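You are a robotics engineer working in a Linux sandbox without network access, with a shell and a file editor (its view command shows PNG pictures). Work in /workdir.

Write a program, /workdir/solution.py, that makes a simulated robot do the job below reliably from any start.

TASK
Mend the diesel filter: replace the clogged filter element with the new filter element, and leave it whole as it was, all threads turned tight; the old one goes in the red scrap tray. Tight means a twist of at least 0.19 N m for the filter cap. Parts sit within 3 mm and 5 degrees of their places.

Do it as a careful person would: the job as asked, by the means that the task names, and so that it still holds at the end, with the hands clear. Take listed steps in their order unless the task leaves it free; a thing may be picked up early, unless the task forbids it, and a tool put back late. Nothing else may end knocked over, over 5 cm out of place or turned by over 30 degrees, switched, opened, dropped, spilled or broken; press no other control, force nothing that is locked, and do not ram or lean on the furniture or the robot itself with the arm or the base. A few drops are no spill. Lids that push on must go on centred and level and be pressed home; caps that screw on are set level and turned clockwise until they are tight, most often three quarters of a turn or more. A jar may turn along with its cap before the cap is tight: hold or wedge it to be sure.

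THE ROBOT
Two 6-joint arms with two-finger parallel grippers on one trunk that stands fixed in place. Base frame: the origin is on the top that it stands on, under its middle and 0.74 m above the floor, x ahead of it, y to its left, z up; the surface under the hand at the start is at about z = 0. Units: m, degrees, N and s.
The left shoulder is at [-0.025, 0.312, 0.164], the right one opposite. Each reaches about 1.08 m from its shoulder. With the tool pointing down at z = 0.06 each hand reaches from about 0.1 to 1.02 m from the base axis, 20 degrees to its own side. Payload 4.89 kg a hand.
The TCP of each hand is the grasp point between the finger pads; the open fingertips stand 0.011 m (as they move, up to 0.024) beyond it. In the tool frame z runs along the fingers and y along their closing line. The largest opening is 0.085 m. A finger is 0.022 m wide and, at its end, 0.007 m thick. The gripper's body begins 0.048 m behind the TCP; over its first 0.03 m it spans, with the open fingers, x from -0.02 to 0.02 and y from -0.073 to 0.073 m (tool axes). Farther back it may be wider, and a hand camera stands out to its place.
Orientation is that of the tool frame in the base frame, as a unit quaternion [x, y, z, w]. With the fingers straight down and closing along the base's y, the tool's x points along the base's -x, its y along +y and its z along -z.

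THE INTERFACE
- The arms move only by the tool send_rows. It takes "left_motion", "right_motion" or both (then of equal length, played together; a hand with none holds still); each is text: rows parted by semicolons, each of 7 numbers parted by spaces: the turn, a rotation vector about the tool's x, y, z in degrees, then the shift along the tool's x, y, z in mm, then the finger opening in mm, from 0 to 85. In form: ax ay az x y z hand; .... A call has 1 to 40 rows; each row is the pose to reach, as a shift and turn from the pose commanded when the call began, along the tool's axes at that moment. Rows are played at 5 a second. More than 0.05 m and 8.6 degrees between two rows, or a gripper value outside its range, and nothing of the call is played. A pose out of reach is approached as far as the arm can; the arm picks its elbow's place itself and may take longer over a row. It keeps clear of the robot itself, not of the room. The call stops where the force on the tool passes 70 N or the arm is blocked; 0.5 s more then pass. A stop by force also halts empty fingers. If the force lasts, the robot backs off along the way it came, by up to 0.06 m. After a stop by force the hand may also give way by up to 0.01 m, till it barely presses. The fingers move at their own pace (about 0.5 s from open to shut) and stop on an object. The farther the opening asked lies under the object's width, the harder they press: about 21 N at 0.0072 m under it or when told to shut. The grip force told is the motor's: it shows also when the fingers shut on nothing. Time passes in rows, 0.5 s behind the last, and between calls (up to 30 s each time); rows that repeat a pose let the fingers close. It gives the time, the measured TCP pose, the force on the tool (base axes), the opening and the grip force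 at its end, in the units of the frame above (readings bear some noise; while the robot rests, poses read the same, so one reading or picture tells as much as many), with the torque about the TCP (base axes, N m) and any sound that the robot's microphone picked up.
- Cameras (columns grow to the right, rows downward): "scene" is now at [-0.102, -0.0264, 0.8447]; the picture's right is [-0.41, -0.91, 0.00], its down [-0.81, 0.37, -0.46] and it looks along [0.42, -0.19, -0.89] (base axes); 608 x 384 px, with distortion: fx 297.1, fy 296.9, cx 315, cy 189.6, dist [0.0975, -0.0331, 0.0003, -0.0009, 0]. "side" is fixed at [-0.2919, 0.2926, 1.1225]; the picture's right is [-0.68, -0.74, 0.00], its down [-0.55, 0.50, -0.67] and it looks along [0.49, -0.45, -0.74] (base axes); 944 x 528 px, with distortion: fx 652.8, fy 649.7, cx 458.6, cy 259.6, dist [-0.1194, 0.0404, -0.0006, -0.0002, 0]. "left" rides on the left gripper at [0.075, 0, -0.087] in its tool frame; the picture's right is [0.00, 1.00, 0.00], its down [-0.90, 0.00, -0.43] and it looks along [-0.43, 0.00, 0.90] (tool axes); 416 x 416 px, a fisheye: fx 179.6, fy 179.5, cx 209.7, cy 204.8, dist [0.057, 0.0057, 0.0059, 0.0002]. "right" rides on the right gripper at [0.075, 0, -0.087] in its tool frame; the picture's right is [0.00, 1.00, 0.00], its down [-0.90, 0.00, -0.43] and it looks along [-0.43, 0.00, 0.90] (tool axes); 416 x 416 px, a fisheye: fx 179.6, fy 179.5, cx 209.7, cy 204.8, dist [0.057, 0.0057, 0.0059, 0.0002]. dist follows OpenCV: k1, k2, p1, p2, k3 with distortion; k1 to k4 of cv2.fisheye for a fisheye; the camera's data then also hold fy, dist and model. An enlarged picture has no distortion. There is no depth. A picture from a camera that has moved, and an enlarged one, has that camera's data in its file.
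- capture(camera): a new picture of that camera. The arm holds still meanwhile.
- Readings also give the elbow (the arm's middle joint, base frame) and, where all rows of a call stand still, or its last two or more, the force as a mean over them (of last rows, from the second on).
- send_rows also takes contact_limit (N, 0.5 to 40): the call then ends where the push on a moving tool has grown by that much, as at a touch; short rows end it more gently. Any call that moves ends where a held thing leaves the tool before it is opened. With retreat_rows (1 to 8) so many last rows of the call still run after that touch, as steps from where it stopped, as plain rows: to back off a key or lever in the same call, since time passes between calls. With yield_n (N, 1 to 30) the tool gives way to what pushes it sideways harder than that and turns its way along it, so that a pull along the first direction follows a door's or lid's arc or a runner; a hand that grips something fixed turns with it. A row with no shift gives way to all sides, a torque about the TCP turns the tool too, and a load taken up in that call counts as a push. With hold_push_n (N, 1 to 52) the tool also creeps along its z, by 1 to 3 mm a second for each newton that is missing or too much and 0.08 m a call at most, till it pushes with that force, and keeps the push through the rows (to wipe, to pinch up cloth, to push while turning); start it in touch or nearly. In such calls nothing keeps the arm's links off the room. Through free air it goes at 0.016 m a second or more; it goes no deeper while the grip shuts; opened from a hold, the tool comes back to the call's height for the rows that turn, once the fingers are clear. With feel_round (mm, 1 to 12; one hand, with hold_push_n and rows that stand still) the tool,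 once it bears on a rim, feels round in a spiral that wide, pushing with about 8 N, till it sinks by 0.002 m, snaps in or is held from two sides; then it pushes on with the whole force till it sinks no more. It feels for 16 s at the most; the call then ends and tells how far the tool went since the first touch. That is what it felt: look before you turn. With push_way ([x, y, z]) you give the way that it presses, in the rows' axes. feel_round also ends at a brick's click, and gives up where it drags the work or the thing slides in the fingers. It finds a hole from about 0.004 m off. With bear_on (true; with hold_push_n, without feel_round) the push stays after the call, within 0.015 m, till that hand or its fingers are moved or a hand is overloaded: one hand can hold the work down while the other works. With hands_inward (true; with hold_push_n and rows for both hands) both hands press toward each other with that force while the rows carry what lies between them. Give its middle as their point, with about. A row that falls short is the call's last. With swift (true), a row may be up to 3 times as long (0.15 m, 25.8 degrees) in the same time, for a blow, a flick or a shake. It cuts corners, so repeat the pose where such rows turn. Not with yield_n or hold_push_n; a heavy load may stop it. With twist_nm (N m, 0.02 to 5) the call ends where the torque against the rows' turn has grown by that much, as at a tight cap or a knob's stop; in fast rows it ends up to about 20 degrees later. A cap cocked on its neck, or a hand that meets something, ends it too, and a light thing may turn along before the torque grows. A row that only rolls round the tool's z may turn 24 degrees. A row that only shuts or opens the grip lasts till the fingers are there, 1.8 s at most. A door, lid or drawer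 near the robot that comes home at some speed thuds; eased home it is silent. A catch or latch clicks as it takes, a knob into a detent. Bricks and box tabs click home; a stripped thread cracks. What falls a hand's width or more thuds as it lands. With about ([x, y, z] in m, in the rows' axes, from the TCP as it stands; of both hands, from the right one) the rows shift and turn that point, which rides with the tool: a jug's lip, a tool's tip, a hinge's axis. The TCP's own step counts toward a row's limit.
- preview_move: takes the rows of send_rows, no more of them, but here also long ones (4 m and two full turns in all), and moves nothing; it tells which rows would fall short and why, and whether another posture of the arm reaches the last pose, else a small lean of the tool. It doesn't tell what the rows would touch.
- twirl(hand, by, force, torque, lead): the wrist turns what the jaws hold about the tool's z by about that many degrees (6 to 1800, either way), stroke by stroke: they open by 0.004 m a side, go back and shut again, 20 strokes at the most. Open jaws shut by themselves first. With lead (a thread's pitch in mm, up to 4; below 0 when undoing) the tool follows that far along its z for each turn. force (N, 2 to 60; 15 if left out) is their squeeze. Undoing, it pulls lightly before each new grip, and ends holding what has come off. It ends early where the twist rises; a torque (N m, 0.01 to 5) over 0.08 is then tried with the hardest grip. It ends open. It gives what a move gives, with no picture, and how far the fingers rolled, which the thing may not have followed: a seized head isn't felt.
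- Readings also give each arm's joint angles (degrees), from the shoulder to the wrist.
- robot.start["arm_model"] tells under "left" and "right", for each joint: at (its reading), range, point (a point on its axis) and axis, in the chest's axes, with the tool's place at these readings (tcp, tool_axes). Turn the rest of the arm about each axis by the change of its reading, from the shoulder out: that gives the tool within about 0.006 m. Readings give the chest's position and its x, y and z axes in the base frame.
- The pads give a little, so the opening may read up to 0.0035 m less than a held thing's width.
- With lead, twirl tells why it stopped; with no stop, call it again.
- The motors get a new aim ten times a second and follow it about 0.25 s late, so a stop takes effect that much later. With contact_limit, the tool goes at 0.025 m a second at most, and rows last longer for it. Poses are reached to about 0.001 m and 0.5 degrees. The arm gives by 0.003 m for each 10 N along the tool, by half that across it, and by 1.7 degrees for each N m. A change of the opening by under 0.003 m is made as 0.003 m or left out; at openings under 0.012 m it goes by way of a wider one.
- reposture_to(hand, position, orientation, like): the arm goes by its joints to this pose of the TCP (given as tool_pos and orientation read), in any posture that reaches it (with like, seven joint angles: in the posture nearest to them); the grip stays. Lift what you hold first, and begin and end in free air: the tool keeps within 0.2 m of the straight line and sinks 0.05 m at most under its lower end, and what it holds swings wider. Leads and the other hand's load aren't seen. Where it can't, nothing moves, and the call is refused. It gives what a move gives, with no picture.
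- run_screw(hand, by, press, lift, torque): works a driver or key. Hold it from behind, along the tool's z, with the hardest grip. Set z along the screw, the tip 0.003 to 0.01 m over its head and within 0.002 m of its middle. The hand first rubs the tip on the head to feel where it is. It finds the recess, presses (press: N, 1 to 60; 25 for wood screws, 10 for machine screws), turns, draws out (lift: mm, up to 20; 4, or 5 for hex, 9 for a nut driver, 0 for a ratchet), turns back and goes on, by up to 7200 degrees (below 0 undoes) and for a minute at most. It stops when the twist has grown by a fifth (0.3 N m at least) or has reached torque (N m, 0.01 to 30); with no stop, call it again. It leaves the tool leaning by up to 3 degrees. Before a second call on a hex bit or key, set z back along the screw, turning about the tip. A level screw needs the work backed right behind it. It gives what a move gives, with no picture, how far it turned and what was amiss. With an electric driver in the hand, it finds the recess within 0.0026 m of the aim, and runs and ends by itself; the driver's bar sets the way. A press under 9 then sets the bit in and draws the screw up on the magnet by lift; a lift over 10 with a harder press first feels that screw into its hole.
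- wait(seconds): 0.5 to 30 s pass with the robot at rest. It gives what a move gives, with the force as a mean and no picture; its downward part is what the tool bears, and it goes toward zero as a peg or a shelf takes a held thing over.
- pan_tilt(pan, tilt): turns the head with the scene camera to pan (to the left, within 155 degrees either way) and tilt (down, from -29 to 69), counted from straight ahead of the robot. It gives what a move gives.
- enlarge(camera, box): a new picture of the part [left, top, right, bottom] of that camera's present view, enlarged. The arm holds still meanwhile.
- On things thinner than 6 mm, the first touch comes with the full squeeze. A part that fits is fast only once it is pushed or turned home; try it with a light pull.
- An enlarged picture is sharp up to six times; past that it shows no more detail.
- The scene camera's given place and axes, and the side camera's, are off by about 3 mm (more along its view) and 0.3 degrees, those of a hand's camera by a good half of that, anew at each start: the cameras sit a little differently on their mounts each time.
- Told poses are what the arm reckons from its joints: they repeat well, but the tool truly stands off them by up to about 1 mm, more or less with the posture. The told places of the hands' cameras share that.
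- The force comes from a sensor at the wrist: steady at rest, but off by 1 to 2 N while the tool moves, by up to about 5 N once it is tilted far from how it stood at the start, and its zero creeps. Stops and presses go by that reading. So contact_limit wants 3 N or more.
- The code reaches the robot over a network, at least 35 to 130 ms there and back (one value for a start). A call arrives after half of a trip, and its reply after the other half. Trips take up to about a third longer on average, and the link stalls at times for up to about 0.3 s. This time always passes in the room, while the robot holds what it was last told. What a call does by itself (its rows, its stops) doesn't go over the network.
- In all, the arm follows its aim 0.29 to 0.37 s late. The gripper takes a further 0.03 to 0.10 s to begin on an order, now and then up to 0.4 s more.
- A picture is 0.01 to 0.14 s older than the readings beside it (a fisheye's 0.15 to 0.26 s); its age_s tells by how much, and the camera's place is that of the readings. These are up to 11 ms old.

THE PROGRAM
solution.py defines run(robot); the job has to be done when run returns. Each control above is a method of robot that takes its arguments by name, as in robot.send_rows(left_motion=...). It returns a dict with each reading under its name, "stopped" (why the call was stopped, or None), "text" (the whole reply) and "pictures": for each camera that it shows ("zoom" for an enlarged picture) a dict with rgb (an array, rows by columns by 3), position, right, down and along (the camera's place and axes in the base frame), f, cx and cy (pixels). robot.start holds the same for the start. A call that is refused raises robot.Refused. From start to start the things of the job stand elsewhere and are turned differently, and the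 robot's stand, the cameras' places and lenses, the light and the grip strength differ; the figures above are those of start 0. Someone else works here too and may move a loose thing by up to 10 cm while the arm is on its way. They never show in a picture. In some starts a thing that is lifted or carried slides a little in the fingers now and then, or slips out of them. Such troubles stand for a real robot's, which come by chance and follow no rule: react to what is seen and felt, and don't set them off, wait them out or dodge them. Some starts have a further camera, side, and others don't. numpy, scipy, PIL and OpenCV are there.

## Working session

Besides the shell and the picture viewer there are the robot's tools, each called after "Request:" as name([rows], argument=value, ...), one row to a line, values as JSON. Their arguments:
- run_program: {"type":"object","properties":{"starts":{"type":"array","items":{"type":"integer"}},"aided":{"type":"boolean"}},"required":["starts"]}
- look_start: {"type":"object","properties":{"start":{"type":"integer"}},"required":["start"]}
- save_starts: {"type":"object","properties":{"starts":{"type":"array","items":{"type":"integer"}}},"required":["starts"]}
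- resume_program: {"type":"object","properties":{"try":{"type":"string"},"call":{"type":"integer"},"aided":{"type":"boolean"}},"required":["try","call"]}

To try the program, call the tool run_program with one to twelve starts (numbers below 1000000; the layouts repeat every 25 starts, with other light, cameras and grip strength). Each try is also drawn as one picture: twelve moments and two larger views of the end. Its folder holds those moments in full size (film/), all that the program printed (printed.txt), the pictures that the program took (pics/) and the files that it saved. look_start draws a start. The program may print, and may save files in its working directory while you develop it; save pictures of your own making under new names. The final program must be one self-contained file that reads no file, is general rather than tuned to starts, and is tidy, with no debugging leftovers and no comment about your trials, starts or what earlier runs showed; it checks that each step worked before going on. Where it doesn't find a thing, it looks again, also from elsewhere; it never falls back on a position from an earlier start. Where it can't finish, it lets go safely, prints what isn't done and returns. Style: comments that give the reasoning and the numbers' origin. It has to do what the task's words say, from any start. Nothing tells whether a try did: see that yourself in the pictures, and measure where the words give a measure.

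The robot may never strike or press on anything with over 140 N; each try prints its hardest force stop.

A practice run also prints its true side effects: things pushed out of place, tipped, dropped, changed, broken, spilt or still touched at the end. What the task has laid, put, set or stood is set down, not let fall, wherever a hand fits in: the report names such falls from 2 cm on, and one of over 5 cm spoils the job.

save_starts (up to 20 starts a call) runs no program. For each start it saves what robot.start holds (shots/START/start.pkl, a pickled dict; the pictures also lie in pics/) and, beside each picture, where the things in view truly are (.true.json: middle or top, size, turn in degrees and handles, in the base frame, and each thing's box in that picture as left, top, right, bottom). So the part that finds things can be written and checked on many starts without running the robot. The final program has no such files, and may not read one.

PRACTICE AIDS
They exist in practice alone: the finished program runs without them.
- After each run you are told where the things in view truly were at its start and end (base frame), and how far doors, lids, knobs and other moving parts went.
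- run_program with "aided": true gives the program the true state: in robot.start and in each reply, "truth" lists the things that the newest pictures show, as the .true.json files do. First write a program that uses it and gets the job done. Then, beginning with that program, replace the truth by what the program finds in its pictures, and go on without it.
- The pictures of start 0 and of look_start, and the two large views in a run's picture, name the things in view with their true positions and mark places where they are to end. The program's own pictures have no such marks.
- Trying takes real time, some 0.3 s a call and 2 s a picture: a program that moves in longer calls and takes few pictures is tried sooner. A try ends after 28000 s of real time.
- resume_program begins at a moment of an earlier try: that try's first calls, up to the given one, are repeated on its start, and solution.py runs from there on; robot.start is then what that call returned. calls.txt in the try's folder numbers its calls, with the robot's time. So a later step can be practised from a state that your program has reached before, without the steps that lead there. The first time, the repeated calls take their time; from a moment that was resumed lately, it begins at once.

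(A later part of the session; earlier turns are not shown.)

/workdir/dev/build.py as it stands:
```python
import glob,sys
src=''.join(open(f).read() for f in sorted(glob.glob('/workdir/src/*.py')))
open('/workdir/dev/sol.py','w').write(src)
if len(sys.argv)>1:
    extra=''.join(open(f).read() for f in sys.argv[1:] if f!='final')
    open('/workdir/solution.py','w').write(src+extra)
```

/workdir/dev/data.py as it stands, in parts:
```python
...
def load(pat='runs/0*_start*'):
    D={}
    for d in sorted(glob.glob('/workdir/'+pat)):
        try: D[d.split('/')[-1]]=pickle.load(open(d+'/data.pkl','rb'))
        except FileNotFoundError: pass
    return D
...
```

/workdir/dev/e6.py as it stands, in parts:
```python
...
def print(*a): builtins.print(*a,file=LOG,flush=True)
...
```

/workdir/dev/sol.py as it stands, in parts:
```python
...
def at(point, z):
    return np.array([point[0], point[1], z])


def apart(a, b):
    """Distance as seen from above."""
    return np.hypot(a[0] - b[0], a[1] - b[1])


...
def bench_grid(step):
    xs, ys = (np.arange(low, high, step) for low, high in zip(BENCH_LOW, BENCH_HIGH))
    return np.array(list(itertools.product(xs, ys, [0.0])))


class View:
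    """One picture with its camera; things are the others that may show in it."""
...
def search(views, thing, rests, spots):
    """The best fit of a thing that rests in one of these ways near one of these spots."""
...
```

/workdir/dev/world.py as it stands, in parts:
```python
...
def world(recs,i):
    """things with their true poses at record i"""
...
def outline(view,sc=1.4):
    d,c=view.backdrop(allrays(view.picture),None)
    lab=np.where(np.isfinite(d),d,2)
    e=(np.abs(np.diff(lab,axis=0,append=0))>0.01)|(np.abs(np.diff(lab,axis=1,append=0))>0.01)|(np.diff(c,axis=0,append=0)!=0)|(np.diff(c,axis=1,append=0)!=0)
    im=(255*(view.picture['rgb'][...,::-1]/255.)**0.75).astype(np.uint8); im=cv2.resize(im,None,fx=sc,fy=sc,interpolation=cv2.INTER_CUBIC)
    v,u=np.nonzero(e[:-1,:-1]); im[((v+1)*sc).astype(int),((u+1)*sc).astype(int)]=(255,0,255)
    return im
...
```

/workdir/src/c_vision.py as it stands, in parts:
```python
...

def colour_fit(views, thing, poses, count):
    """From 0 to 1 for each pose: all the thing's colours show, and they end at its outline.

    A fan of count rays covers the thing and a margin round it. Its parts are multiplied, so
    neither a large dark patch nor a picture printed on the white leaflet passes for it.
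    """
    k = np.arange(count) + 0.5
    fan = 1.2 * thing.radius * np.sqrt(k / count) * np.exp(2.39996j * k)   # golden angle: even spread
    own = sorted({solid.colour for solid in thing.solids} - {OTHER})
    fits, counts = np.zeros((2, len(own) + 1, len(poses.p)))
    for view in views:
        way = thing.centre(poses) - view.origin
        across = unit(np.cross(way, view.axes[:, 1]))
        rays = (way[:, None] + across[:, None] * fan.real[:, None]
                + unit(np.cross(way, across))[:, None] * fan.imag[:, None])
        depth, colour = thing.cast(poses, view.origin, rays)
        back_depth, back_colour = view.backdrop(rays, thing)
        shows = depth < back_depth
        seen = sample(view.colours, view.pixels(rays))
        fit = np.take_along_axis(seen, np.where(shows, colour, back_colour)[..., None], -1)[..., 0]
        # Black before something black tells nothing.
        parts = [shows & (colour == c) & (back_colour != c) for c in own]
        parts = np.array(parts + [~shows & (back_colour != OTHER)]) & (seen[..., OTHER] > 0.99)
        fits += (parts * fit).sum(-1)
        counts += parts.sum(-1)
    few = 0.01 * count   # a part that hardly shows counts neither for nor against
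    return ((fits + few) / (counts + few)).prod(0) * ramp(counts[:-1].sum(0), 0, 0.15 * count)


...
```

```bash
cd /workdir && grep -h '^\[' runs/01*/log.txt | head -24; grep -h '^on\|^do\|^tight' runs/011_start33/log.txt runs/010_start14/log.txt | cut -c1-150; cd dev && cat > v4.py <<'E'
from world import *
D=load(); E={}
for k,recs in D.items():
    if k in('011_start32','011_start27'): continue
    seen=0
    for i,r in enumerate(recs):
        n={'tray held':'tray','old in tray':'old','wide new filter element':'new','wide filter cap':'cap'}.get(r['tag'])
        if not n: continue
        W=world(recs,i); v=View(r['pic'],0,list(W.values()))
        names=[n]; tag=r['tag']
        if n=='new' and not seen: seen=1; names=['new','cap','old']; tag='far'
        for n in names:
            t=W[n]; true=t.pose; g=bench_grid(t.radius/4); d=np.linalg.norm(g-at(true.p,0),axis=1); g[:,2]=true.p[2]
            s,p=search([v],t,t.rests[0],g[d<0.04])
            s2,p2=search([v],t,t.rests[0],g[(d<0.3)&(d>t.radius*2.5)])
            E.setdefault(tag+' '+n,[]).append([s,apart(p.p,true.p)*1000,s2 if apart(p2.p,true.p)>0.03 else 0])
np.set_printoptions(precision=2)
for tag,e in E.items(): print(tag.ljust(30),len(e),*np.percentile(e,[0,10,50,90,100],axis=0).T)
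E
time python3 v4.py
```

```text
[0.24, 0.26, 0.29, 0.31, 0.34, 0.36, 0.36, 0.35, 0.75]
[0.24, 0.28, 0.3, 0.32, 0.34, 0.36, 0.35, 0.36, 1.23]
[0.27, 0.31, 0.33, 0.34, 0.33, 0.34, 0.34, 1.07]
[0.24, 0.28, 0.29, 0.33, 0.36, 0.34, 0.34, 0.61]
[0.25, 0.27, 0.29, 0.31, 0.34, 0.35, 0.34, 0.58]
[0.27, 0.29, 0.32, 0.34, 0.34, 0.33, 0.4, 1.31]
[0.24, 0.28, 0.29, 0.33, 0.34, 0.34, 0.33, 0.43, 0.9]
[0.23, 0.27, 0.29, 0.32, 0.34, 0.28, 0.36, 0.37, 0.59]
[0.28, 0.29, 0.31, 0.34, 0.34, 0.35, 0.42, 0.96]
[0.25, 0.28, 0.31, 0.34, 0.37, 0.36, 0.36, 0.39, 0.91]
[0.21, 0.25, 0.26, 0.29, 0.31, 0.33, 0.34, 0.33, 0.95]
[0.26, 0.28, 0.29, 0.32, 0.35, 0.35, 0.36, 0.41, 0.54, 0.57]
[0.3, 0.31, 0.35, 0.37, 0.38, 0.36, 0.93]
[0.27, 0.29, 0.31, 0.36, 0.35, 0.34, 0.33, 1.19]
[0.25, 0.28, 0.29, 0.33, 0.34, 0.35, 0.35, 1.01]
[0.28, 0.3, 0.33, 0.33, 0.34, 0.35, 0.85]
[0.23, 0.24, 0.27, 0.31, 0.31, 0.35, 0.32, 0.36, 0.83]
[0.26, 0.29, 0.3, 0.36, 0.37, 0.36, 0.35, 0.76]
[0.26, 0.29, 0.31, 0.32, 0.35, 0.35, 0.34, 0.65]
[0.23, 0.26, 0.27, 0.29, 0.33, 0.35, 0.35, 0.36, 1.12]
[0.29, 0.31, 0.33, 0.37, 0.37, 0.36, 0.75]
[0.29, 0.31, 0.32, 0.37, 0.38, 0.36, 0.36, 0.84]
[0.24, 0.27, 0.29, 0.31, 0.34, 0.37, 0.37, 0.36, 0.54, 1.2]
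on t 152.0 p [ 0.3101 -0.1798  0.1265] ypr [94.4 -0.1  0.1] F [-0.6, -0.2, 0.9] M [0.05, 0.07, 0.01] w 0.062 gf 20.7 j7 149.9 | stopped in row 13 (lef
do t 156.8 p [ 0.3095 -0.1802  0.1244] ypr [154.8  -0.1   0. ] F [-2.8, 3.0, 2.9] M [-0.24, 0.14, 0.06] w 0.062 gf 20.7 j7 -149.7 | None []
do t 170.1 p [ 0.3095 -0.1801  0.1211] ypr [154.6   0.1  -0.2] F [-0.2, -0.3, -0.1] M [0.09, -0.03, 0.05] w 0.0617 gf 21.2 j7 -149.8 | None []
do t 182.9 p [ 0.31   -0.1801  0.1192] ypr [154.2  -0.2  -0.2] F [-0.8, -0.7, 2.9] M [0.08, -0.06, 0.05] w 0.0611 gf 20.6 j7 -150.3 | None []
do t 194.1 p [ 0.3098 -0.1801  0.1174] ypr [-74.9  -0.2  -0. ] F [-0.7, -0.3, 0.7] M [0.01, -0.04, -0.24] w 0.0617 gf 20.9 j7 -19.4 | stopped in row 1
tight t 201.9 p [ 0.3098 -0.1801  0.1173] ypr [-87.1  -0.2  -0. ] F [-0.6, -0.2, -0.1] M [0.0, -0.01, 0.75] w 0.0617 gf 20.0 j7 -31.7 | None []
on t 161.1 p [ 0.3098 -0.1798  0.1274] ypr [94.8 -0.1 -0.1] F [0.4, -0.1, 0.9] M [0.05, 0.08, 0.0] w 0.0615 gf 42.5 j7 150.2 | stopped in row 13 (left
do t 166.4 p [ 0.3097 -0.1798  0.1273] ypr [154.3   0.2  -0.1] F [-2.0, 1.9, 3.8] M [0.11, 0.05, 0.01] w 0.0615 gf 42.4 j7 -150.1 | None []
do t 180.0 p [ 0.3098 -0.1798  0.1238] ypr [154.5   0.1   0.2] F [1.1, -0.7, 1.3] M [-0.02, 0.02, 0.04] w 0.0621 gf 43.0 j7 -150.1 | None []
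do t 193.6 p [ 0.3102 -0.1801  0.1218] ypr [154.7   0.1   0.2] F [0.2, -0.6, 0.6] M [0.04, 0.07, 0.05] w 0.0615 gf 43.2 j7 -149.9 | None []
do t 207.5 p [ 0.3105 -0.1802  0.12  ] ypr [154.5   0.1  -0.4] F [3.8, 2.1, 3.1] M [-0.05, 0.09, 0.04] w 0.0615 gf 43.3 j7 -150.0 | None []
do t 219.5 p [ 0.3099 -0.1798  0.1182] ypr [-74.2   0.2   0.1] F [1.2, -0.4, 0.5] M [0.04, 0.08, -0.23] w 0.0621 gf 43.2 j7 -18.6 | stopped in row 13 
tight t 229.2 p [ 0.3099 -0.1798  0.1181] ypr [-87.7   0.2   0. ] F [0.2, -0.7, 0.5] M [0.07, 0.07, 0.58] w 0.0621 gf 42.9 j7 -32.3 | None []Traceback (most recent call last):
  File "/workdir/dev/v4.py", line 14, in <module>
    s,p=search([v],t,t.rests[0],g[d<0.04])
        ~~~~~~^^^^^^^^^^^^^^^^^^^^^^^^^^^^
  File "/workdir/dev/sol.py", line 383, in search
    poses = poses.pick(np.argsort(-colour_fit(views, thing, count, poses))[:keep])
                                   ~~~~~~~~~~^^^^^^^^^^^^^^^^^^^^^^^^^^^^
  File "/workdir/dev/sol.py", line 331, in colour_fit
    k = np.arange(count) + 0.5
        ~~~~~~~~~^^^^^^^
ValueError: setting an array element with a sequence. The requested array has an inhomogeneous shape after 3 dimensions. The detected shape was (2, 36, 3) + inhomogeneous part.

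real	0m2.061s
user	0m0.998s
sys	0m0.974s
```

```bash
cd /workdir && sed -i 's/def colour_fit(views, thing, poses, count)/def colour_fit(views, thing, count, poses)/' src/c_vision.py && cd dev && time python3 v4.py
```

```text
tray held tray                 26 [0.81 0.85 0.89 0.91 0.91] [0.52 1.15 3.12 4.63 7.21] [0.06 0.06 0.06 0.06 0.07]
old in tray old                26 [0.78 0.8  0.82 0.85 0.88] [0.25 0.45 1.61 3.52 5.28] [0.77 0.89 0.95 0.97 0.98]
far new                        26 [0.23 0.34 0.62 0.78 0.84] [0.87 1.61 3.27 4.48 6.71] [0.59 0.94 0.97 0.98 0.99]
far cap                        26 [0.65 0.72 0.84 0.89 0.92] [2.22 3.99 6.22 8.61 9.96] [0.   0.25 0.68 0.75 0.76]
far old                        26 [0.77 0.77 0.82 0.88 0.96] [ 1.65  2.22  4.73  7.34 11.92] [0.87 0.94 0.97 0.98 0.98]
wide new filter element new    28 [0.66 0.73 0.77 0.82 0.92] [0.25 1.22 2.43 3.83 4.41] [0.05 0.1  0.5  0.94 0.97]
wide filter cap cap            28 [0.91 0.93 0.94 0.95 0.96] [1.03 1.56 2.81 4.33 6.27] [0.3  0.49 0.64 0.75 0.79]
real	2m11.269s
user	2m31.057s
sys	0m3.654s
```

```bash
cd /workdir && python3 - <<'E'
s=open('src/c_vision.py').read()
s=s.replace('''        # Black before something black tells nothing.
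        parts = [shows & (colour == c) & (back_colour != c) for c in own]
        parts = np.array(parts + [~shows & (back_colour != OTHER)]) & (seen[..., OTHER] > 0.99)
''','''        # Only the bench and the tray are backgrounds against which a colour proves anything.
        telling = np.isin(back_colour, (BENCH, RED)) & (seen[..., OTHER] > 0.99)
        parts = np.array([shows & (colour == c) for c in own] + [~shows]) & telling
''')
open('src/c_vision.py','w').write(s)
s=open('dev/v4.py').read()
s=s.replace("np.set_printoptions(precision=2)\n","            if s2>0.5 and apart(p2.p,true.p)>0.03 and len(ims)<12 and (tag,n,k[-1]) not in shown: shown.add((tag,n,k[-1])); t.pose=p2; ims.append(outline(v,1.1)); t.pose=true; print(k,tag,n,round(s2,2),p2.p)\nsheet(ims,4) if ims else 0\nnp.set_printoptions(precision=2)\n").replace("E={}","E={}; ims=[]; shown=set()")
open('dev/v4.py','w').write(s)
E
cd dev && time python3 v4.py
```

```text
010_start12 far cap 0.59 [ 0.1892 -0.1277  0.0003]
010_start12 far old 0.59 [ 0.2003 -0.1192  0.0043]
011_start17 old in tray old 0.5 [ 0.1695 -0.4151  0.0043]
011_start17 far old 0.51 [ 0.1579 -0.4012  0.0043]
tray held tray                 26 [0.71 0.81 0.88 0.9  0.91] [0.52 1.83 3.37 5.08 7.21] [0.06 0.06 0.06 0.06 0.07]
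old in tray old                26 [0.78 0.8  0.82 0.85 0.88] [0.25 0.45 1.61 3.52 5.28] [0.15 0.16 0.24 0.39 0.5 ]
far new                        26 [0.23 0.34 0.62 0.78 0.84] [0.87 1.61 3.27 4.48 6.71] [0.07 0.09 0.12 0.23 0.25]
far cap                        26 [0.65 0.72 0.84 0.89 0.92] [2.22 3.99 6.22 8.61 9.96] [0.   0.17 0.2  0.31 0.59]
far old                        26 [0.77 0.77 0.82 0.88 0.96] [ 1.65  2.22  4.73  7.34 11.92] [0.   0.2  0.3  0.4  0.59]
wide new filter element new    28 [0.65 0.73 0.77 0.82 0.93] [0.25 1.22 2.43 3.83 4.86] [0.05 0.05 0.07 0.16 0.35]
wide filter cap cap            28 [0.91 0.93 0.94 0.95 0.96] [1.03 1.56 2.81 4.33 6.27] [0.13 0.17 0.23 0.34 0.38]
real	1m54.544s
user	2m14.848s
sys	0m3.169s
```

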